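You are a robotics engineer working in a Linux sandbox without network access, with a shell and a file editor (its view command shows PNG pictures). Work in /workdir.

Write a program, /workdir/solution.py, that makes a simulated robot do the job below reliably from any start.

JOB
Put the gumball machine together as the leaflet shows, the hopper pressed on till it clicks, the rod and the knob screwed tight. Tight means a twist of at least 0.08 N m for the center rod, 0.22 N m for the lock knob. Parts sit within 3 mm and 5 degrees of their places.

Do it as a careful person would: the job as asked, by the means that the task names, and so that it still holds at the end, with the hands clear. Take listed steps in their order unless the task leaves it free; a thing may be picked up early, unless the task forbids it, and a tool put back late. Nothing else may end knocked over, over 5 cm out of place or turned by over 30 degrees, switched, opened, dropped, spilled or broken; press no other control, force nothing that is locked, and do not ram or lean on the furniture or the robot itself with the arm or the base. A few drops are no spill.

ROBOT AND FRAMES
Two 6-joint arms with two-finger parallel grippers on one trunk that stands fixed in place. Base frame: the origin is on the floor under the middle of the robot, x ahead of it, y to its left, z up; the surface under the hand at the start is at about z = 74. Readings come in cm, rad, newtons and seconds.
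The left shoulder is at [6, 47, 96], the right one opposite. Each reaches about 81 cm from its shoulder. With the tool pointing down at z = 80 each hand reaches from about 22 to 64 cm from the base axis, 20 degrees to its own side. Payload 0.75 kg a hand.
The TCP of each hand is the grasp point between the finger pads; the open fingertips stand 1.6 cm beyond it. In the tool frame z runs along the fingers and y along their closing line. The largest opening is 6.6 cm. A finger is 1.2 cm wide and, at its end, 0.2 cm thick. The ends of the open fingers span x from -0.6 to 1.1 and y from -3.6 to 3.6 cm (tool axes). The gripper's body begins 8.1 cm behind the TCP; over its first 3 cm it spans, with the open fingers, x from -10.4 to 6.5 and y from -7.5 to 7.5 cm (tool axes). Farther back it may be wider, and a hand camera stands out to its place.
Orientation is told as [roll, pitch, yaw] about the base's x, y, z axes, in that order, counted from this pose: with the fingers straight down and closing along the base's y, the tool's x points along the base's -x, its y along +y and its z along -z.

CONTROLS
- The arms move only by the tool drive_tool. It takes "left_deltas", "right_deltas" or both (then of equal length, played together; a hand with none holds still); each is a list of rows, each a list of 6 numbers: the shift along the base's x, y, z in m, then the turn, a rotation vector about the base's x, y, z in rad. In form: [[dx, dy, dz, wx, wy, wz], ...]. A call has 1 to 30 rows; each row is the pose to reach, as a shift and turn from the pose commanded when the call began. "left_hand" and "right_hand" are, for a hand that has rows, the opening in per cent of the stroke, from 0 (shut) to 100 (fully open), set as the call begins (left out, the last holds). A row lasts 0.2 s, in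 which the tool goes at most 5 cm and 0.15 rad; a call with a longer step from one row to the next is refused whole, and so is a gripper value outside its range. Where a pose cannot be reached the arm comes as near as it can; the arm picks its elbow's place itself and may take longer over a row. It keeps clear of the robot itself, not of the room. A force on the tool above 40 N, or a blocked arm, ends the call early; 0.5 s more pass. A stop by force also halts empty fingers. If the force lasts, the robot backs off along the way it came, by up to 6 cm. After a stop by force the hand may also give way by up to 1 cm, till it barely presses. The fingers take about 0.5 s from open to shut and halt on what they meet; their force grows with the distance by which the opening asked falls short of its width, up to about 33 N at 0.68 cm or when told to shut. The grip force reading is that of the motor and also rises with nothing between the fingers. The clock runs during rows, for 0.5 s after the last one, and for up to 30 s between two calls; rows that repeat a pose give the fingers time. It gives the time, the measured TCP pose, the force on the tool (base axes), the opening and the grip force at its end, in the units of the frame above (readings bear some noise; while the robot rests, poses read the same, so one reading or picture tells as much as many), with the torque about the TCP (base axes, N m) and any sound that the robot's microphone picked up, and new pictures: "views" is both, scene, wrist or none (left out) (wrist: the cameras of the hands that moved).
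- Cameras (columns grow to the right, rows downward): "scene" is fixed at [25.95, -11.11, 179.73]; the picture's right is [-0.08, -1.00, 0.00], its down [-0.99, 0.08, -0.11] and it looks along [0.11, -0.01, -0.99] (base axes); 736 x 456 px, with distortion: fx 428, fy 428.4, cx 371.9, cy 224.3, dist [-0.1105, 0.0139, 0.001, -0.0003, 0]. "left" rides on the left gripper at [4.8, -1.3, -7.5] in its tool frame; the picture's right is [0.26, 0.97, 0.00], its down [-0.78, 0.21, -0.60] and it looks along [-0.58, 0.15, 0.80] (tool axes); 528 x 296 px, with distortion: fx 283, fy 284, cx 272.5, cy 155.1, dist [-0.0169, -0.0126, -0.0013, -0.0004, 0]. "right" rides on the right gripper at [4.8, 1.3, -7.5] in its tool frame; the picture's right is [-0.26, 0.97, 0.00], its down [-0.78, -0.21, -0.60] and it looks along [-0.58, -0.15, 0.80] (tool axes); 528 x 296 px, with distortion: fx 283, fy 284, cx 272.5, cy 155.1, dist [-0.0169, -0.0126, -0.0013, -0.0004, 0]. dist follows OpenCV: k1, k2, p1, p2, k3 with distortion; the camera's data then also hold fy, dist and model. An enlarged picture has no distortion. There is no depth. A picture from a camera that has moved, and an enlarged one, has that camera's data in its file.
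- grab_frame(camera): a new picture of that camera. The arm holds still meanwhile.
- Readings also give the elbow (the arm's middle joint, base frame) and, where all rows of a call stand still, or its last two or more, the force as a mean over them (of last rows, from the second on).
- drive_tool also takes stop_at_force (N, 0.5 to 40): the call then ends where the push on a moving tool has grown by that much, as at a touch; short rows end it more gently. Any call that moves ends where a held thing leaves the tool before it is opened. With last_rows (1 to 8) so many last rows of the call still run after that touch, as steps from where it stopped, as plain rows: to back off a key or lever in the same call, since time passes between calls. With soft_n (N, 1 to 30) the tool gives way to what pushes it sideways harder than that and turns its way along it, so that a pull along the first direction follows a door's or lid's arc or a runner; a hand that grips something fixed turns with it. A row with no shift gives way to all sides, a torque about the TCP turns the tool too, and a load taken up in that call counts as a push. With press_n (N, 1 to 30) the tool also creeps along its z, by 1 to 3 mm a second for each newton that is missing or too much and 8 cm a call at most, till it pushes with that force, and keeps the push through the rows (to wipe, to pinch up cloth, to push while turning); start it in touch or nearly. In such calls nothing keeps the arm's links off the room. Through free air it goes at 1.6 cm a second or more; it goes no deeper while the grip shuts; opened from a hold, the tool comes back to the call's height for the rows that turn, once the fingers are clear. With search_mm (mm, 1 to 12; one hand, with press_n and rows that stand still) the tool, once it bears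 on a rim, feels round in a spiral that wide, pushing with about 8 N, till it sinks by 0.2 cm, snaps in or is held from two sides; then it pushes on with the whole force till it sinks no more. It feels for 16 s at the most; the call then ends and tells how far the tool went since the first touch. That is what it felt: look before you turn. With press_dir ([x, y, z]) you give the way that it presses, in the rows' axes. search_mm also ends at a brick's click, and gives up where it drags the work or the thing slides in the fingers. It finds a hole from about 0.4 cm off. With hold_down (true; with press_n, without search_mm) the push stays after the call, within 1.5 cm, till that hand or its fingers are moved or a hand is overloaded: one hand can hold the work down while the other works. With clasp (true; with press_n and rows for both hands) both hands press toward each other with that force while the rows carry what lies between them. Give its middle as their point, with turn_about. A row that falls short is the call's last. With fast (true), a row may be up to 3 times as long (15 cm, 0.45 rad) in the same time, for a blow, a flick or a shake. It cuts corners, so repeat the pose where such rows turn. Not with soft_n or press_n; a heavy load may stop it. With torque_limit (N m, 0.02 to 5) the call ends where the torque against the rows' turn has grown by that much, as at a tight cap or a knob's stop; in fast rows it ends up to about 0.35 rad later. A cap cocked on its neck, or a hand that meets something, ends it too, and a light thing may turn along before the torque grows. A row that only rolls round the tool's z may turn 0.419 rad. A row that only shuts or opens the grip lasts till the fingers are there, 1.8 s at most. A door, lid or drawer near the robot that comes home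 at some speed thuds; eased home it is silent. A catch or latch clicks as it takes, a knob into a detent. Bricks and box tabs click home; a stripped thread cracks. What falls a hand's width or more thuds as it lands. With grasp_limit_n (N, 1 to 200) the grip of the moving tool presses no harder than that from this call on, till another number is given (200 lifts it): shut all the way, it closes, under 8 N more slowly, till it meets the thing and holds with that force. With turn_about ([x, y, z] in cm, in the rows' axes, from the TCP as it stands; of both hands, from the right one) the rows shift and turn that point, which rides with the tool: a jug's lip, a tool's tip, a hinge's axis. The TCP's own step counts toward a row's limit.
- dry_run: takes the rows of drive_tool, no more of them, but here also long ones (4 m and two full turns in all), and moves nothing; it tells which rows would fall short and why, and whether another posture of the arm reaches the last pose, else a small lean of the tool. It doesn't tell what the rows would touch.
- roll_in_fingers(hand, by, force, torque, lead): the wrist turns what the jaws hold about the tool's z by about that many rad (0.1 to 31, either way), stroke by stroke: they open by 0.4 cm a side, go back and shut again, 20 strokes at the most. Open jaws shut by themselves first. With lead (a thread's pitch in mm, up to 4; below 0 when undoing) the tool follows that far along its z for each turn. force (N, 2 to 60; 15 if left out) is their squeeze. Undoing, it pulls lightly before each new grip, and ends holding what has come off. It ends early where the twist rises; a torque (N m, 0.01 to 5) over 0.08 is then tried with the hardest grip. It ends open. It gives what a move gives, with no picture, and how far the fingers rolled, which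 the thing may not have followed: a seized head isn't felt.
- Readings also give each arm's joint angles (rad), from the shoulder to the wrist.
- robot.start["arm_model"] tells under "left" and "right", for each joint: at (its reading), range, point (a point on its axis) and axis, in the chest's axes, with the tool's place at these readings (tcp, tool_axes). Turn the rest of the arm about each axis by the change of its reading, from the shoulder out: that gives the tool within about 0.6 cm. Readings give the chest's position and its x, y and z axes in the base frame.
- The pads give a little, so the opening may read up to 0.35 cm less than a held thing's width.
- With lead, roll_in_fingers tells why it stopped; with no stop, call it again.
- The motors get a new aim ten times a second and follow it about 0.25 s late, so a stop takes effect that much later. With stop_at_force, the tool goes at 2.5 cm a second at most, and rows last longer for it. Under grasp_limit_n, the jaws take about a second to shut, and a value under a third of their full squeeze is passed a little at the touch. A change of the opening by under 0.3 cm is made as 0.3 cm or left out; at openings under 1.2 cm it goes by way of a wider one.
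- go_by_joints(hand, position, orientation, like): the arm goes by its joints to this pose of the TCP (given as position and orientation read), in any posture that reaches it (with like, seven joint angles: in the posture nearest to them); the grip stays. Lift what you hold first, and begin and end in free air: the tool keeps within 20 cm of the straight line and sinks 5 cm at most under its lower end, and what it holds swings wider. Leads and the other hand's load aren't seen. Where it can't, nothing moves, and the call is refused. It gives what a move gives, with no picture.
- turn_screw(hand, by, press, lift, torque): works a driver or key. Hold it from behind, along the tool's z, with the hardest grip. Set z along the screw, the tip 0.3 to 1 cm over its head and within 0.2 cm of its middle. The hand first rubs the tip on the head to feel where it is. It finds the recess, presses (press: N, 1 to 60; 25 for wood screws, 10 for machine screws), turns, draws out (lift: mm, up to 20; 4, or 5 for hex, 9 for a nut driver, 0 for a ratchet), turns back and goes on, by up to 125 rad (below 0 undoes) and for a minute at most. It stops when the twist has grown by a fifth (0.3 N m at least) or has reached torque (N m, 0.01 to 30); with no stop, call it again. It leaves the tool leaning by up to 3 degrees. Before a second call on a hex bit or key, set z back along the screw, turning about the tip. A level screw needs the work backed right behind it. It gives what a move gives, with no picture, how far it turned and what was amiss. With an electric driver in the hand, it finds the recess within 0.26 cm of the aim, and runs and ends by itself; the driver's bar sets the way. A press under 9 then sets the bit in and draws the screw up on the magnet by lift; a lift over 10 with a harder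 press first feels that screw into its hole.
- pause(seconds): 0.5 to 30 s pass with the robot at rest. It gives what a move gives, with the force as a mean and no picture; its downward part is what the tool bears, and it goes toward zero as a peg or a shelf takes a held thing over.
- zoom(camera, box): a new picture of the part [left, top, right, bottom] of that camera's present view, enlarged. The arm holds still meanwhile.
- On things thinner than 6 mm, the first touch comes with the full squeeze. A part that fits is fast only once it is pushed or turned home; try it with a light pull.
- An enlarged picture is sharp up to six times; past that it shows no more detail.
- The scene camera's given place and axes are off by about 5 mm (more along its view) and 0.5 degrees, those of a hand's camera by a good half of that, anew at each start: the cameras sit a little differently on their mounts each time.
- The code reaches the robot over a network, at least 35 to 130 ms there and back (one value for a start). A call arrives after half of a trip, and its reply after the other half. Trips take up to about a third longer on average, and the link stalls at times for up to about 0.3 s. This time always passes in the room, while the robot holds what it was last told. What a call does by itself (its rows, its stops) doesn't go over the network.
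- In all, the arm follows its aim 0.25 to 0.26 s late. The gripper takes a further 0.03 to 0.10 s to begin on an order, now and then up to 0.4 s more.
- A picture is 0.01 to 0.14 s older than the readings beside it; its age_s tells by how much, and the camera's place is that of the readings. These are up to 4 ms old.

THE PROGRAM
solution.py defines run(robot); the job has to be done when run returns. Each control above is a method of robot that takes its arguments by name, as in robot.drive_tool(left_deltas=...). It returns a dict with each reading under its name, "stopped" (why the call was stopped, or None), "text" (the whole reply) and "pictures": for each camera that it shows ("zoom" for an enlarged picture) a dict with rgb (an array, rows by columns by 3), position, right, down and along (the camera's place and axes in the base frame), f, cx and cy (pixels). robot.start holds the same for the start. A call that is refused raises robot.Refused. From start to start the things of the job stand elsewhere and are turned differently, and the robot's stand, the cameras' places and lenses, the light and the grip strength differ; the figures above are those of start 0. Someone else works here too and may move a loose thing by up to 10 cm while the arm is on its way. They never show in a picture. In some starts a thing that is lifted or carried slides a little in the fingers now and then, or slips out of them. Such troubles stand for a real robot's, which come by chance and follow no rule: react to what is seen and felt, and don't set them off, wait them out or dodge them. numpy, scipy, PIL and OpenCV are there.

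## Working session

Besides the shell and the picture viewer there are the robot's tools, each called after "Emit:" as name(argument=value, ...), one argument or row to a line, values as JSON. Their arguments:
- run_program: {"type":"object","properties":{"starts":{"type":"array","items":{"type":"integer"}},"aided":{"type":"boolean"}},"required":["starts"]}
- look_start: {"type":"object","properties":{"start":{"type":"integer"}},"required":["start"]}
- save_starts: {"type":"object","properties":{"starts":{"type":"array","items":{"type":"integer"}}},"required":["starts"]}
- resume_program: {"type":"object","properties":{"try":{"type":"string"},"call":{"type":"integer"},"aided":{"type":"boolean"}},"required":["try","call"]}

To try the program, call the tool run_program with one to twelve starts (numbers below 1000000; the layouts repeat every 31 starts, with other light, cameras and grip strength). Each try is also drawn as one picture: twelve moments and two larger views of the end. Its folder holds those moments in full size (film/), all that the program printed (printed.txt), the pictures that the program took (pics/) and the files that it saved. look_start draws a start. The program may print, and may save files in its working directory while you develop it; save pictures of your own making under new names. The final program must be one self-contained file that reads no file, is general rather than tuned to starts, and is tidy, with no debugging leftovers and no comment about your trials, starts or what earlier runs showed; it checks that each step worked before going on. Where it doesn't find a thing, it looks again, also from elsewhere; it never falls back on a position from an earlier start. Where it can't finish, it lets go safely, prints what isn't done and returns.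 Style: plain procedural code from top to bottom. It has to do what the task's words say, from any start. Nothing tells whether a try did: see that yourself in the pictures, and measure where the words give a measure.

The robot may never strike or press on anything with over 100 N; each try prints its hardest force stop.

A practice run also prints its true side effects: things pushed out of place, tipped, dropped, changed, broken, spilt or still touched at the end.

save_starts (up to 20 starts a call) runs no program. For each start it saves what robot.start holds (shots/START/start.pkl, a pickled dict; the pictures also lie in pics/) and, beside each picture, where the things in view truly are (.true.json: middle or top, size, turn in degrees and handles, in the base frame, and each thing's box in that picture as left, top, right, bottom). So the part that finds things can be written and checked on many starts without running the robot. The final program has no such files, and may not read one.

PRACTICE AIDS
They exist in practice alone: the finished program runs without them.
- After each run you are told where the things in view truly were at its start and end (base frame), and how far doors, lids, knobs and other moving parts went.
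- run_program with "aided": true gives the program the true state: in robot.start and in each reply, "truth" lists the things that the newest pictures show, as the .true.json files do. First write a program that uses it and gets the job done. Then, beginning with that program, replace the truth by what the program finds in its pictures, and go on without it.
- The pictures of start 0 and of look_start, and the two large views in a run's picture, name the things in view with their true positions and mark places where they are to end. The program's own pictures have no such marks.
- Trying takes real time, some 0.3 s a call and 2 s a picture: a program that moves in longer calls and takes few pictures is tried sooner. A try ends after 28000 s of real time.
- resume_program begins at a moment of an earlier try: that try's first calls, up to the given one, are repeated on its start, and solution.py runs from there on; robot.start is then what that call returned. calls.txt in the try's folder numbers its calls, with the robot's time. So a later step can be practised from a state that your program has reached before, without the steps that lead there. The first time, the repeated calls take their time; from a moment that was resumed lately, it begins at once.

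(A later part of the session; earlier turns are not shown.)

```bash
cd /workdir; cat src/e_*.py src/f_handling.py
```

```text
# ---------------------------------------------------------------- moving

SPAN = 59.7
FULL_OPENING = 6.6
SLACK = np.array([0.0035, 0.014, 0.008, 0.0045, 0.0045, 0.0045])
BACK_OFF = np.array([0.015, 0.05, 0.03, 0.03, 0.03, 0.03])
BODIES = {"base": (5.0, 5.0, 0.3, 9.0), "cup": (2.5, 2.4, 0, 3.8), "mechanism": (2.8, 1.9, 0, 4.5), "hopper": (5.2, 5.2, 0, 5.0),
          "wheel": (0, 0, 3.4, 2.5), "plate": (0, 0, 3.4, 1.6), "rod": (0, 0, 0.8, 11.0), "globe": (0, 0, 6.0, 9.6),
          "ring": (0, 0, 4.4, 1.2), "lid": (0, 0, 4.85, 3.1), "knob": (0, 0, 1.4, 2.1), "stand": (2.6, 2.6, 0, 2.5)}
PLINTH = (6.4, 6.4, 0, 1.1)
TOLLS = dict.fromkeys(BODIES, 5.0) | {"rod": 20.0, "globe": 8.0, "hopper": 7.0}
HAND_POINTS = np.vstack([np.mgrid[-3:3:3j, -7.5:7.5:7j, -12:-8.1:2j].reshape(3, -1).T,
                         np.mgrid[3:6.8:2j, -3.5:3.5:3j, -11:-7.3:2j].reshape(3, -1).T,
                         np.mgrid[-10.4:-5:3j, -4:4:4j, -11:-8.1:2j].reshape(3, -1).T,
                         np.mgrid[-14:-11:2j, -4:4:4j, -16:-11:2j].reshape(3, -1).T,
                         np.mgrid[-4:4:3j, -4:4:3j, -26:-14:4j].reshape(3, -1).T])


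class Trouble(Exception):
    pass


def hand_points(width):
    fingers = [(x, side * (width / 2 + y), z) for side in (1, -1) for z, x0, x1, thick in
               ((1.5, -0.15, 0.85, 0.2), (0, -0.7, 1.2, 0.85), (-1.6, -1.3, 1.5, 1.55), (-3.3, -1.9, 1.8, 2.3), (-5.3, -2.7, 3.2, 2.9))
               for x in (x0, x1) for y in (0, thick)]
    return np.vstack([HAND_POINTS, fingers])


def arm_points(hand, tool, points):
    """These points of the tool, and points on the underside of the forearm, when the tool has this pose."""
    joints, wrist = joints_for(hand, tool), SHOULDER[hand] + wrist_of(hand, tool)
    axes = turn([0, 0, joints[0]])
    elbow = SHOULDER[hand] + axes @ turn([0, joints[1], 0]) @ LINKS[1]
    line = np.linspace(wrist, elbow, 8) - 4.5 * UP
    return np.vstack([apply(tool, points), line + 3.5 * axes[:, 1], line, line - 3.5 * axes[:, 1]])


def obstacles(world, without=(), fixed=()):
    """The things that stand in the room, each as its pose, the rounded box about it and the cost of moving it away."""
    return [(placed(world, name), body, TOLLS[name] if name in loose(world) and name not in (*fixed, *world["stuck"]) else np.inf)
            for name, body in list(BODIES.items()) + [("base", PLINTH)]
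            if name in world["local"] and name not in without and world["parent"][name] not in HANDS]


def loose(world):
    return [name for name in SEATS if world["parent"][name] == "table"]


def machine(world):
    return ["base"] + [name for name in SEATS if world["parent"][name] in MESHES]


def sideways_gap(thing, points):
    place, (x, y, radius, _) = thing[:2]
    local = np.abs((points[..., :2] - place[:2, 3]) @ turn([0, 0, yaw_of(place)])[:2, :2]) - [x, y]
    return np.linalg.norm(np.maximum(local, 0), axis=-1) + np.minimum(local.max(-1), 0) - radius


def gap_to(thing, points):
    return np.maximum(sideways_gap(thing, points), points[..., 2] - thing[0][2, 3] - thing[1][3]).min(-1)


def clearance(world, things, points):
    """The least distance from these points to the things and to what leans behind the parts."""
    return min([(world["back"] + 0.3 * (points[:, 2] - TABLE_Z) - points[:, 0]).min()] + [gap_to(thing, points) for thing in things])


def in_reach(hand, tool, span=SPAN):
    joints = joints_for(hand, tool)
    return 22 < length(wrist_of(hand, tool)) < span and abs(joints[3]) < 1.2 and 0.3 < joints[4] < 2.1 and abs(joints[5]) < 2.6


def heading(hand, point):
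    return float(np.arctan2(point[1] - SHOULDER[hand][1], point[0] - SHOULDER[hand][0]))


def raised(t, height):
    return pose(UP * height) @ t


def joints_to(world, hand, goal):
    """The joint readings at which the tool truly is at the goal; a goal that is too far is drawn in."""
    goal = goal @ inverse(world["local"][hand])
    wrist = wrist_of(hand, goal)
    too_far = max(1 - np.sqrt(max((SPAN + 0.3) ** 2 - wrist[2] ** 2, 1)) / length(wrist[:2]), 0)
    return joints_for(hand, pose(-too_far * wrist * [1, 1, 0]) @ goal) - world["offsets"][hand]


def percent(width):
    return float(np.clip(100 * width / FULL_OPENING, 0, 100))


def drive(world, hand, aims, width=None, **options):
    """Plays a list of joint aims as rows, with more rows put in where a step would be too long."""
    path = [world["aim"][hand]]
    for aim in aims:
        step = difference(forward(hand, aim)[0], forward(hand, path[-1])[0])
        rows = max(length(step[:3]) / 4.5, length(step[3:]) / 0.135) / (3 if options.get("fast") else 1)
        path += list(np.linspace(path[-1], aim, 2 + int(rows))[1:])
    if width is not None:
        options[hand + "_hand"] = percent(width)
    for first in range(1, len(path), 22):
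        start = forward(hand, world["aim"][hand])[0]
        rows = [(difference(forward(hand, aim)[0], start) * [0.01, 0.01, 0.01, 1, 1, 1]).tolist() for aim in path[first:first + 22]]
        reply = call(world, "drive_tool", **{hand + "_deltas": rows}, **options)
        world["aim"][hand] = path[first:first + 22][-1]
        if reply["stopped"]:
            world["aim"][hand] = joints_for(hand, world["read"][hand]) + world["bias"][hand]
            fix_aim(world, hand)
            break
    name = world["held"].get(hand)
    if name and ("left the tool" in str(reply["stopped"]) or opening(world, hand) < 0.5 * world["width"]):
        del world["held"][hand]
        over_seat = length((placed(world, name) - placed(world, "base"))[:2, 3]) < 6
        hang(world, name, SEATS[name][0] if over_seat else "table")
        raise Trouble(f"the {name} slipped out of the fingers")
    return reply


def fix_aim(world, hand):
    """Has the robot command exactly the pose that this program takes for the commanded one."""
    aim = forward(hand, world["aim"][hand])[0]
    call(world, "go_by_joints", hand=hand, position=aim[:3, 3].tolist(),
         orientation=Rotation.from_matrix(aim[:3, :3] @ DOWN).as_euler("xyz").tolist())


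def glide(world, hand, goals, pace=3.5, free=True, **options):
    """Goes along straight lines through the goals. Each joint is led by the slack that its friction makes."""
    joints, here, aims = joints_for(hand, world["read"][hand]), placed(world, hand), []
    for goal in goals:
        step, first, last = difference(goal, here), joints_to(world, hand, here), joints_to(world, hand, goal)
        count = 1 + int(max(length(step[:3]) / pace, np.abs(last - first).max() / 0.12, length(step[3:]) / 0.12))
        shares = np.arange(1, count + 1) / count
        if goal is goals[-1]:
            shares = np.r_[shares[:-1], 1 - np.array([0.45, 0.15, 0, 0]) / count]
        for share in shares:
            rot = forward(hand, first + share * (last - first) + world["offsets"][hand])[0] @ world["local"][hand]
            after = joints_to(world, hand, pose(here[:3, 3] + share * step[:3], rot[:3, :3]))
            world["way"][hand] = np.where(np.abs(after - joints) > 0.002, np.sign(after - joints), world["way"][hand])
            joints = after
            aims.append(joints + world["bias"][hand] + SLACK * world["way"][hand])
        here = goal
    reply = drive(world, hand, aims, **options)
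    if reply["stopped"]:
        raise Trouble(f"the {hand} hand was stopped on its way")
    if free:
        world["bias"][hand] = world["bias"][hand] + 0.8 * (joints - joints_for(hand, world["read"][hand]))


def settle(world, hand, goal, point, tolerance, tries=8, scale=1.0):
    """Brings a point of the tool close to where the goal has it, coming each time from above and from the same side."""
    for attempt in range(tries):
        joints = joints_to(world, hand, goal)
        way = np.where(joints_to(world, hand, raised(goal, -1)) - joints > 1e-3, 1.0, -1.0)
        way[[0, 3, 5]] = -1
        rest = joints + world["bias"][hand] + SLACK * way
        world["way"][hand] = way
        drive(world, hand, [rest - way * BACK_OFF * scale * share for share in (1, 1, 1, 0.6, 0.3, 0.1, 0, 0)])
        world["bias"][hand] = world["bias"][hand] + (0.9 if attempt == 0 else 0.5) * (joints - joints_for(hand, world["read"][hand]))
        miss = apply(placed(world, hand), point) - apply(goal, point)
        if length(miss[:2]) < tolerance and abs(miss[2]) < max(2 * tolerance, 0.12):
            return True
    return False


def carried_points(world, hand):
    """Points of a hand and of what it holds, in the tool's frame."""
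    points = hand_points(opening(world, hand))
    if hand in world["held"]:
        points = np.vstack([points, apply(inverse(placed(world, hand)), outline(world, world["held"][hand]))])
    return points


def travel(world, hand, goal, **options):
    """Goes up, over everything that stands on the way, and down to the goal."""
    here, points, things = placed(world, hand), carried_points(world, hand), obstacles(world)
    first, last = joints_to(world, hand, here), joints_to(world, hand, goal)
    height = min(here[2, 3], goal[2, 3])
    for share in np.linspace(0, 1, 25):
        level = pose((here[:3, 3] + share * (goal[:3, 3] - here[:3, 3])) * [1, 1, 0], forward(hand, first + share * (last - first))[0][:3, :3])
        while height < 112:
            spots = arm_points(hand, raised(level, height), points)
            if min([spots[:, 2].min() - TABLE_Z] + [gap_to(thing, spots) for thing in things]) > 2.2:
                break
            height += 0.5
    goals = [raised(end, height - end[2, 3]) for end in (here, goal) if end[2, 3] < height - 0.3]
    if here[2, 3] >= height - 0.3 and goals and length(difference(goal, here)[:2]) < 0.5:
        goals = []
    glide(world, hand, goals + [goal], **options)


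def park(world, hand):
    side = np.sign(SHOULDER[hand][1])
    goal = pose([30, 58 * side, 106], turn([0, 0, 0.4 * side]) @ DOWN)
    if length(difference(goal, placed(world, hand))[:3]) > 4:
        glide(world, hand, [raised(placed(world, hand), max(104 - placed(world, hand)[2, 3], 0)), goal], pace=4.2)


def set_fingers(world, hand, width, rows=4, **options):
    return drive(world, hand, [world["aim"][hand]] * rows, width, **options)


def calibrate(world, hand):
    """Finds how the hand's camera sits, from the fingers in its own pictures."""
    for width in (FULL_OPENING, 3.0):
        set_fingers(world, hand, width)
        tips = [(x, y * (width / 2 + 2), z) for x, z in ((-1.5, 2), (2, -1)) for y in (1, -1)]
        observe(world, snap(world, hand, apply(placed(world, hand), tips)), hand)
    set_fingers(world, hand, FULL_OPENING)


def view_pose(world, hand, name, yaw):
    """A free pose from which the hand's camera has a part in view, with the hand turned as near to this yaw as it can."""
    middle, things, points = apply(placed(world, name), MESHES[name]["middle"]), obstacles(world), hand_points(FULL_OPENING)
    nearest = 13 + 1.3 * MESHES[name]["radius"]
    towards = heading(hand, middle)
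    yaws = towards + np.linspace(-2.4, 2.4, 17)
    choices = [(abs(wrap(way - yaw)) + 3 * lean + extra / 6, way, lean, nearest + extra)
               for way in np.r_[yaw, yaws] for lean in (0, 0.15, 0.3, 0.45) for extra in (0, 3, 6, 10, 15)]
    for _, way, lean, distance in sorted(choices):
        rot = turn([0, 0, way]) @ turn([0, -lean, 0]) @ DOWN
        tool = pose(middle - rot @ (world["mount"][hand][:3, 3] + distance * np.array([-0.47, -0.1 * world["mount"][hand][1, 3], 0.87])), rot)
        if in_reach(hand, tool, SPAN - 1) and clearance(world, things, arm_points(hand, tool, points)) > 2.5:
            return tool
    raise Trouble(f"there is no place from which to look at the {name}")


# ---------------------------------------------------------------- picking up and putting down

# For each part: the height of the fingertips, the width between them, and for a part that is taken by its wall
# the wall's distance from the middle.
GRIPS = {"base": (6.2, 0.58, 4.91), "cup": (2.3, 4.8, 0), "mechanism": (3.3, 2.27, 0), "hopper": (1.8, 0.96, 0),
         "wheel": (1.2, 2.14, 0), "plate": (0.6, 3.4, 0), "rod": (4.6, 1.39, 0), "globe": (8.95, 0.3, 3.72),
         "ring": (0.35, 1.08, 3.86), "lid": (2.0, 3.17, 0), "knob": (0.35, 2.72, 0)}
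LENGTHS = {"cup": 5.0, "mechanism": 5.5}
GRIP_STEPS = {"base": 4, "cup": 4, "mechanism": 4, "rod": 6}
TIP = np.array([0.3, 0, 1.5])


def grips(name):
    """The poses, in a part's frame, in which a tool can hold it, each with its lean."""
    height, _, wall = GRIPS[name]
    count = GRIP_STEPS.get(name, 24)
    tip = TIP * [0.5 if name in ("rod", "knob") else 1, 1, 1]
    for lean in (0, 0.17, 0.33, 0.48, 0.62, 0.75, 0.88):
        for yaw in np.arange(count) * 2 * np.pi / count:
            for side in ((0, 2.35, -2.35) if name == "cup" else (wall, -wall) if wall else (0,)):
                spot = turn([0, 0, yaw]) @ [0.8 * lean, side, height + 0.4 * lean]
                rot = turn([0, 0, yaw]) @ turn([0, -lean, 0]) @ DOWN
                if name == "mechanism":
                    spot[1] = 0.96 if lengthwise(rot) else 0.39
                if name != "base" or spot[1] > -1:
                    yield pose(spot - rot @ tip, rot), lean


def lengthwise(grip):
    return abs(grip[0, 1]) > 0.7


def grip_width(name, grip):
    if name == "cup" and abs(inverse(grip)[1, 3]) > 1:
        return 0.21
    return LENGTHS[name] if name in LENGTHS and lengthwise(grip) else GRIPS[name][1]


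def open_width(name, grip):
    return min(grip_width(name, grip) + (3.2 if name == "rod" else 2.1), FULL_OPENING)


def look_at(world, hand, name, extra=1.0):
    return observe(world, snap(world, hand, outline(world, name, extra)), name)


def square_up_cup(world, hand):
    """The cup is only a little longer than wide. Tells from near by which way it lies, and whether that is as thought."""
    view, thought = snap(world, hand, outline(world, "cup", 0.5)), world["local"]["cup"]
    merits = []
    for local in (thought, thought @ pose(yaw=np.pi / 2)):
        set_frame(world, "cup", world["parent"]["cup"], local, [0.2, 0.2, 0.03, 0.003, 0.003, 0.03])
        fit = measure(world, view, "cup")
        merits.append(fit["merit"] if fit else 0)
    print("   cup merits", merits)  # DBG
    if merits[0] + 0.02 > merits[1]:
        world["local"]["cup"] = thought
    return merits[0] + 0.02 > merits[1]


def grasp(world, name, hand, grip):
    """Looks at a part on the way down to it, and shuts the fingers on it with this grip."""
    width, above = grip_width(name, grip), BODIES[name][3] - GRIPS[name][0] + 1.5
    park(world, HANDS[hand == "left"])
    travel(world, hand, view_pose(world, hand, name, yaw_of(placed(world, name) @ grip @ pose(rot=DOWN))), width=FULL_OPENING)
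    loosen(world, name, [0.3, 0.3, 0, 0, 0, 0.03])
    if not (look_at(world, hand, name, 3.0) and look_at(world, hand, name)):
        raise Trouble(f"the {name} isn't where it was")
    if name == "cup" and not square_up_cup(world, hand):
        raise Trouble("the cup lies the other way round")
    travel(world, hand, raised(placed(world, name) @ grip, above))
    if not look_at(world, hand, name):
        raise Trouble(f"the {name} isn't where it was")
    set_fingers(world, hand, open_width(name, grip), 2)
    settle(world, hand, raised(placed(world, name) @ grip, above), TIP, 0.25, 2)
    glide(world, hand, [raised(placed(world, name) @ grip, 0.3)], pace=1.0)
    look_at(world, hand, name)
    settle(world, hand, placed(world, name) @ grip, TIP, 0.08, 4, 0.7)
    print("   pick miss", (difference(placed(world, hand), placed(world, name) @ grip) * [10, 10, 10, 57, 57, 57]).round(1))  # DBG
    set_fingers(world, hand, 0, 6, grasp_limit_n=200)
    print("   width", name, opening(world, hand))  # DBG
    if not max(width - 0.45, 0.5 * width) < opening(world, hand) < width + 0.35:
        raise Trouble(f"the fingers didn't get the {name}")


def pick(world, name, hand, grip):
    """Takes a part with this grip, lifts it a little and looks how it sits in the fingers."""
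    grasp(world, name, hand, grip)
    if name in loose(world):
        world["taken from"] = placed(world, name)
    take_along(world, hand, name, grip)
    glide(world, hand, [raised(placed(world, hand), 4)], pace=1.5)
    if not observe_held(world, hand, snap(world, hand, outline(world, name, 1.5))):
        raise Trouble(f"the {name} doesn't show in the fingers")


def observe_held(world, hand, view):
    """Learns from a picture where a held part is. It is taken to have slid if it fits clearly better somewhere else."""
    name, doubt = world["held"][hand], world["doubt"].copy()
    near = measure(world, view, name)
    loosen_grip(world, hand, 4)
    far = measure(world, view, name)
    if not (near and far and far["count"] > 60 and far["merit"] > near["merit"] * (near["surprise"] < 40) + 0.07):
        world["doubt"] = doubt
    else: print("   SLID", name, view["camera"], round(near["merit"], 2), round(far["merit"], 2), (far["step"] * [10, 10, 10, 57, 57, 57]).round(1))  # DBG
    return observe(world, view, name)


def take_along(world, hand, name, grip):
    """Hangs a part on the hand whose fingers have just shut on it and drawn it to their middle."""
    local = inverse(placed(world, hand)) @ placed(world, name)
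    local[1, 3] -= apply(local @ grip, TIP)[1]
    set_frame(world, name, hand, local, np.zeros(6))
    world["held"][hand], world["width"] = name, opening(world, hand)
    loosen_grip(world, hand, 1.5)


def loosen_grip(world, hand, scale):
    """Allows for the held part having slid or swung between the fingers."""
    name = world["held"][hand]
    local, carry = world["local"][name], np.eye(6)
    carry[:3, 3:] = np.cross(np.eye(3), local[:3, 3] - TIP).T
    spread = scale * np.array([0.13, 0.06, 0.13, 0.06 if GRIPS[name][2] else 0.025, 0.05, 0.04])
    spread[3:] *= 0.25 if name == "knob" else 1
    change = np.kron(np.eye(2), local[:3, :3].T) @ carry * spread
    world["doubt"][SLOT[name], SLOT[name]] += change @ change.T


def let_go(world, hand, parent, spread):
    name = world["held"].pop(hand)
    hang(world, name, parent)
    loosen(world, name, spread)
    set_fingers(world, hand, opening(world, hand) + 1.1, 4, grasp_limit_n=200)


def tool_for(world, hand, place):
    """The tool's pose that has the held part at this place."""
    return place @ inverse(world["local"][world["held"][hand]])


def put_down(world, hand, place):
    name = world["held"][hand]
    travel(world, hand, tool_for(world, hand, raised(place, 3)))
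    loosen_grip(world, hand, 0.5)
    observe_held(world, hand, snap(world, hand, outline(world, name, 1.5)))
    settle(world, hand, tool_for(world, hand, raised(place, 0.3)), TIP, 0.3, 2)
    glide(world, hand, [tool_for(world, hand, raised(place, -0.25))], pace=0.3, free=False)
    let_go(world, hand, "table", np.zeros(6))
    place = world["local"][name]
    set_frame(world, name, "table", pose(place[:3, 3] * [1, 1, 0], yaw=yaw_of(place)), [0.3, 0.3, 0, 0, 0, 0.06])
    glide(world, hand, [raised(placed(world, hand), BODIES[name][3] - GRIPS[name][0] + 2.5)], pace=1.5)
```

```bash
cd /workdir; cat src/f_planning.py
```

```text
# ---------------------------------------------------------------- making room and bringing things within reach

WORK_REACH = 51.5
MARGIN = 0.6
HAND_OVER = np.array([30.0, 0.0, TABLE_Z])
SPOTS = GRID[::5, ::5].reshape(-1, 3)
NO_LANE = np.zeros((0, 3))


def footprint(name, place, extra=0.0):
    """Points all over the ground that a part covers at this place."""
    x, y, radius, _ = PLINTH if name == "base" else BODIES[name]
    angles = (np.arange(24) + 0.5) * np.pi / 12
    ways = np.column_stack([np.cos(angles), np.sin(angles), np.zeros(24)])
    rim = np.clip(ways * 1.6, -1, 1) * [x, y, 0] + ways * (radius + extra)
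    return apply(place, np.vstack([rim, 0.65 * rim[::2], 0.3 * rim[::4]]))


def inside_area(world, points):
    cells = np.clip(np.round((points - GRID[0, 0])[..., :2] / CELL).astype(int), 0, np.array(GRID.shape[:2]) - 1)
    return world["area"][cells[..., 0], cells[..., 1]]


def from_shoulder(points, hand="right"):
    return np.linalg.norm(points[..., :2] - SHOULDER[hand][:2], axis=-1)


def room_for(name, hand, grip, place):
    """The points that an arm takes up when it grips a part at this place."""
    return arm_points(hand, place @ grip, hand_points(open_width(name, grip)))


def hindrance(world, things, points, margin=0.0):
    """What it costs to have these points clear: for the things that must be moved first, and for coming near others."""
    gaps = np.array([clearance(world, [], points)] + [gap_to(thing, points) for thing in things]) - margin
    tolls = np.array([np.inf] + [thing[2] for thing in things])
    return tolls[gaps < 0.6].sum() + 0.5 * (3 - gaps[gaps >= 0.6].min(initial=3))


def grip_cost(world, things, name, hand, grip, place, margin=0.0):
    tool = place @ grip
    if not in_reach(hand, tool, SPAN - margin) or apply(tool, HAND_POINTS)[:, 2].min() < TABLE_Z + 1.6:
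        return np.inf
    return (hindrance(world, things, room_for(name, hand, grip, place), margin) + 3 * tilt_of(grip @ pose(rot=DOWN))
            + 0.2 * abs(joints_for(hand, tool)[5]) + 0.15 * max(length(wrist_of(hand, tool)) - 56, 0))


def grip_choices(world, things, name, place, margin=0.0):
    """The ways to take a part at this place, best first, as (cost, hand, tool pose in the part's frame)."""
    choices = [(grip_cost(world, things, name, hand, grip, place, margin), hand, grip) for grip, _ in grips(name) for hand in HANDS]
    return sorted([choice for choice in choices if choice[0] < np.inf], key=lambda choice: choice[0])


def around(world, name, fixed=()):
    """What the hand has to keep clear of when it goes for a part."""
    return obstacles(world, machine(world) if name in machine(world) else [name], fixed)


def grown_machine(world, name):
    """The room that the machine takes up by the time a part is due, at the site that is meant for it."""
    site = pose(world["shift"]) @ placed(world, "base")
    bodies = [BODIES["base"]] + [(5.2, 5.2, 0, 13.5)] * (name not in LOWER_PARTS) + [(0, 0, 6.0, ROD_TOP)] * (name in UPPER_PARTS)
    return [(site, body, np.inf) for body in bodies]


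def plan_fitting(world, name, choices):
    """The cost of the best of these grips with which the right hand can fit a part, that grip, and the part's seat."""
    _, spot, count, _ = SEATS[name]
    site, best = grown_machine(world, name)[0][0], (np.inf, None, None)
    top = ROD_TOP + 1 if name in UPPER_PARTS else spot[2] + 5
    for cost, hand, grip in choices:
        upright, across = grip[2, 2] < -0.999, name not in LENGTHS or grip_width(name, grip) in (LENGTHS["cup"], GRIPS["mechanism"][1])
        if hand == "right" and across and (upright or name not in ("cup", "mechanism", "globe")) and cost < best[0]:
            for yaw in np.arange(count) * 2 * np.pi / count:
                tool = raised(site @ pose(spot, yaw=yaw) @ grip, top - spot[2])
                total = (cost + 0.4 * abs(wrap(yaw_of(tool @ pose(rot=DOWN)) - 0.4)) + 0.1 * max(length(wrist_of(hand, tool)) - 57, 0))
                if total < best[0] and in_reach(hand, tool, SPAN + 1.5):
                    best = (total, grip, pose(spot, yaw=yaw))
    return best


def effort(world, name, place, passes):
    """Roughly what it will cost to fit a part from this place, given the cost of having each hand pass it on."""
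    choices = grip_choices(world, obstacles(world, machine(world) + [name]) + grown_machine(world, name), name, place, MARGIN)
    return min([plan_fitting(world, name, choices)[0]] + [cost + passes[hand] for cost, hand, _ in choices])


def plan_place(world, name, choices, lane, fixed):
    """The cost, hand, grip and place for setting a part down off the lane, where it is handy for fitting."""
    things, size = obstacles(world, [name], fixed) + grown_machine(world, "cup"), BODIES[name][1] + BODIES[name][2]
    low = lane[lane[:, 2] < TABLE_Z + BODIES[name][3] + 1]
    spots = SPOTS[inside_area(world, SPOTS) > min(size, 4.5) - 0.7]
    spots = spots[np.linalg.norm(spots[:, None, :2] - low[:, :2], axis=2).min(1, initial=99) > 1.2 * size + 1.2]
    later = 3 * ramp(from_shoulder(spots), 55, 62) + 6 * ramp(from_shoulder(spots), 66, 74) * (not len(lane)) + 1.5 * ramp(np.linalg.norm(spots - things[-1][0][:3, 3], axis=1), 19, 11)
    if name not in LOWER_PARTS:
        later += ramp(np.linalg.norm(spots - HAND_OVER, axis=1), 14, 6)
    guesses = later + sum(np.where(sideways_gap(thing, spots) < size + 1.2, thing[2], 0) for thing in things)
    plans, kinds = [], []
    for cost, hand, grip in choices:
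        kinds.append((hand, round(grip[2, 2], 2), grip_width(name, grip)))
        if kinds.count(kinds[-1]) == 1:
            ahead = pose(yaw=-yaw_of(grip @ pose(rot=DOWN))) @ grip
            able = [in_reach(hand, pose([SHOULDER[hand][0] + far, SHOULDER[hand][1], TABLE_Z]) @ ahead) for far in range(130)]
            reach = np.array(able)[from_shoulder(spots, hand).astype(int)]
            for k in [k for k in np.argsort(guesses) if reach[k] and guesses[k] < np.inf][:120:3]:
                for swing in (0, 0.5, -0.5):
                    place = pose(spots[k], yaw=heading(hand, spots[k]) + swing - yaw_of(grip @ pose(rot=DOWN)))
                    there = grip_cost(world, things, name, hand, grip, place) + hindrance(world, things, footprint(name, place, 0.6))
                    plans.append((cost + there + later[k], hand, grip, place))
    best, judged = (np.inf, None, None, None), []
    passes = {"left": 6, "right": 4} if len(lane) or fixed else {"left": 40, "right": 30 if "right" in [kind[0] for kind in kinds] else 4}
    for plan in sorted(plans, key=lambda plan: plan[0]):
        if plan[0] < best[0] and len(judged) < 25 and all(length((plan[3] - other)[:3, 3]) > 2 for other in judged):
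            judged.append(plan[3])
            best = min(best, (plan[0] + effort(world, name, plan[3], passes), *plan[1:]), key=lambda plan: plan[0])
    return best


def make_room(world, points, lane, fixed):
    """Moves one loose part out of the room that these points take up. Tells whether any was in the way."""
    for name in loose(world):
        if name not in fixed and gap_to((placed(world, name), BODIES[name]), points) < 0.6:
            relay(world, name, np.vstack([points, lane]), fixed)
            return True
    return False


def relay(world, name, lane=NO_LANE, fixed=()):
    """Moves a part to a handier place off the lane, after those that are in the way of that, or notes that it is stuck."""
    for _ in range(6):
        choices = grip_choices(world, around(world, name, fixed), name, placed(world, name))
        cost, hand, grip, place = plan_place(world, name, choices, lane, fixed)
        if cost == np.inf:
            break
        print("   relay", name, round(cost, 1), hand, place[:2, 3], round(np.degrees(tilt_of(grip @ pose(rot=DOWN)))))  # DBG
        room = [room_for(name, hand, grip, end) for end in (placed(world, name), place)] + [footprint(name, place, 0.6)]
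        if not make_room(world, np.vstack(room), lane, (*fixed, name)):
            pick(world, name, hand, grip)
            put_down(world, hand, place)
            review(world)
            world["stuck"].clear()
            return
    print("   stuck", name)  # DBG
    world["stuck"].add(name)


def fetch(world, name):
    """Gets a part into the right hand, with a grip that suits its seat."""
    for _ in range(6):
        choices = grip_choices(world, around(world, name), name, placed(world, name))
        cost, grip, world["seats"][name] = plan_fitting(world, name, choices)
        if grip is None or cost > choices[0][0] + 7 and name not in world["stuck"]:
            relay(world, name)
        elif not make_room(world, room_for(name, "right", grip, placed(world, name)), NO_LANE, (name,)):
            print("   fetch", name, round(cost, 1), round(np.degrees(tilt_of(grip @ pose(rot=DOWN)))))  # DBG
            pick(world, name, "right", grip)
            return
    raise Trouble(f"the {name} can't be brought within reach")


def plan_site(world):
    """The shift of the base after which the right hand can work upright over it and all parts can be reached."""
    base = placed(world, "base")
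    sites = SPOTS[from_shoulder(SPOTS) < WORK_REACH - 0.7]
    shifts = sites[inside_area(world, sites[:, None] + 0.8 * footprint("base", base * ([1, 1, 1, 0]))).min(1) > 0] - base[:3, 3]
    if from_shoulder(base[:3, 3]) < WORK_REACH:
        shifts = np.vstack([np.zeros(3), shifts[np.linalg.norm(shifts, axis=1) > 2]])
    sites, lengths = base[:3, 3] + shifts, np.linalg.norm(shifts, axis=1)
    costs = (2 * (lengths > 0) + 0.1 * lengths + 0.2 * np.abs(from_shoulder(sites) - 48)
             + 8 * ramp(np.linalg.norm(sites - HAND_OVER, axis=1), 17, 8))
    for name in loose(world) + ["stand"]:
        place = placed(world, name)
        way = footprint(name, place) - np.linspace(0.1, 1, 10)[:, None, None, None] * shifts[:, None]
        gaps = gap_to((base, PLINTH), way).min(0)
        toll = 100 if name in ("stand", "rod", *world["stuck"]) else TOLLS[name]
        costs += np.where((gaps < 1.2) & (lengths > 0), toll, 0) + 0.5 * ramp(gaps, 4, 1)
        if name != "stand":
            choices = [choice for margin in (MARGIN, 0) for choice in
                       grip_choices(world, obstacles(world, ["base", name]), name, place, margin)][:40]
            body = (5.2, 5.2, 0, 9.0 if name in LOWER_PARTS else 13.5)
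            now = grip_choices(world, around(world, name), name, place)
            least = np.full(len(shifts), now[0][0] + 8 if now and name != "rod" else 50.0)
            for cost, hand, grip in choices:
                gaps = gap_to((base, body), room_for(name, hand, grip, place) - shifts[:, None])
                tight = 5 * (not in_reach(hand, place @ grip, SPAN - MARGIN)) + 5 * ramp(gaps, 2, 1)
                least = np.where(gaps > 1, np.minimum(least, cost + tight + 4 * (hand == "left")), least)
            costs += least
    return shifts[costs.argmin()]


def plan_slide(world, shift):
    """The hand and the grip that can slide the base farthest along this shift, and the places on the way."""
    base, things, best = placed(world, "base"), around(world, "base"), (np.inf,)
    for _, hand, grip in grip_choices(world, things, "base", base):
        way = [pose(share * shift) @ base for share in np.linspace(0, 1, 11)]
        costs = np.maximum.accumulate([grip_cost(world, things, "base", hand, grip, place) for place in way])
        for tenths in range(1, 11):
            best = min(best, (costs[tenths] - 0.7 * tenths, hand, grip, way[:tenths + 1]), key=lambda plan: plan[0])
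    if best[0] == np.inf:
        raise Trouble("no hand can slide the base")
    return best[1:]


def slide_base(world, hand, grip, shift):
    grasp(world, "base", hand, grip)
    start = placed(world, hand)
    goal = pose(shift) @ start
    glide(world, hand, [goal], pace=1.0, free=False)
    glide(world, hand, [pose(difference(goal, placed(world, hand))[:3] * [1, 1, 0]) @ goal], pace=0.7, free=False)
    glide(world, hand, [placed(world, hand)], free=False)
    set_fingers(world, hand, open_width("base", grip))
    world["local"]["base"] = pose(difference(placed(world, hand), start)[:3] * [1, 1, 0]) @ world["local"]["base"]
    glide(world, hand, [raised(placed(world, hand), 6)], pace=1.5)
    find(world, ["base"])


def bring_base(world):
    """Slides the base, which is too heavy to lift, to the site for the work."""
    for _ in range(12):
        world["shift"] = shift = plan_site(world)
        if not shift.any():
            return
        lane = np.vstack([footprint("base", pose(share * shift) @ placed(world, "base"), 0.6) for share in np.linspace(0.1, 1, 10)])
        if not (make_room(world, lane, NO_LANE, ("rod",)) or keep_in_reach(world, (5.2, 5.2, 0, 9.0), lane)):
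            hand, grip, way = plan_slide(world, shift)
            if not make_room(world, np.vstack([room_for("base", hand, grip, place) for place in way]), lane, ()):
                print("   slide", hand, shift, len(way), round(np.degrees(tilt_of(grip @ pose(rot=DOWN)))))  # DBG
                slide_base(world, hand, grip, (way[-1] - way[0])[:3, 3])
    raise Trouble("the base can't be brought within reach")


def keep_in_reach(world, body, lane=NO_LANE):
    """Moves one part that the machine would put out of reach if it had this size. Tells whether there was any."""
    for name in loose(world):
        things = obstacles(world, machine(world) + [name]) + [(grown_machine(world, name)[0][0], body, np.inf)]
        if (name not in LOWER_PARTS or body[3] <= 9) and name not in ("rod", *world["stuck"]):
            if not grip_choices(world, things, name, placed(world, name), MARGIN):
                relay(world, name, lane)
                return True
    return False


def prepare(world, name):
    """Sees to it that the machine, grown by this part, will leave the later ones within reach."""
    if name == "cup":
        bring_base(world)
    for _ in range(6 * (name in ("hopper", "rod"))):
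        if not keep_in_reach(world, (5.2, 5.2, 0, 13.5) if name == "hopper" else (0, 0, 6.0, ROD_TOP)):
            break
```

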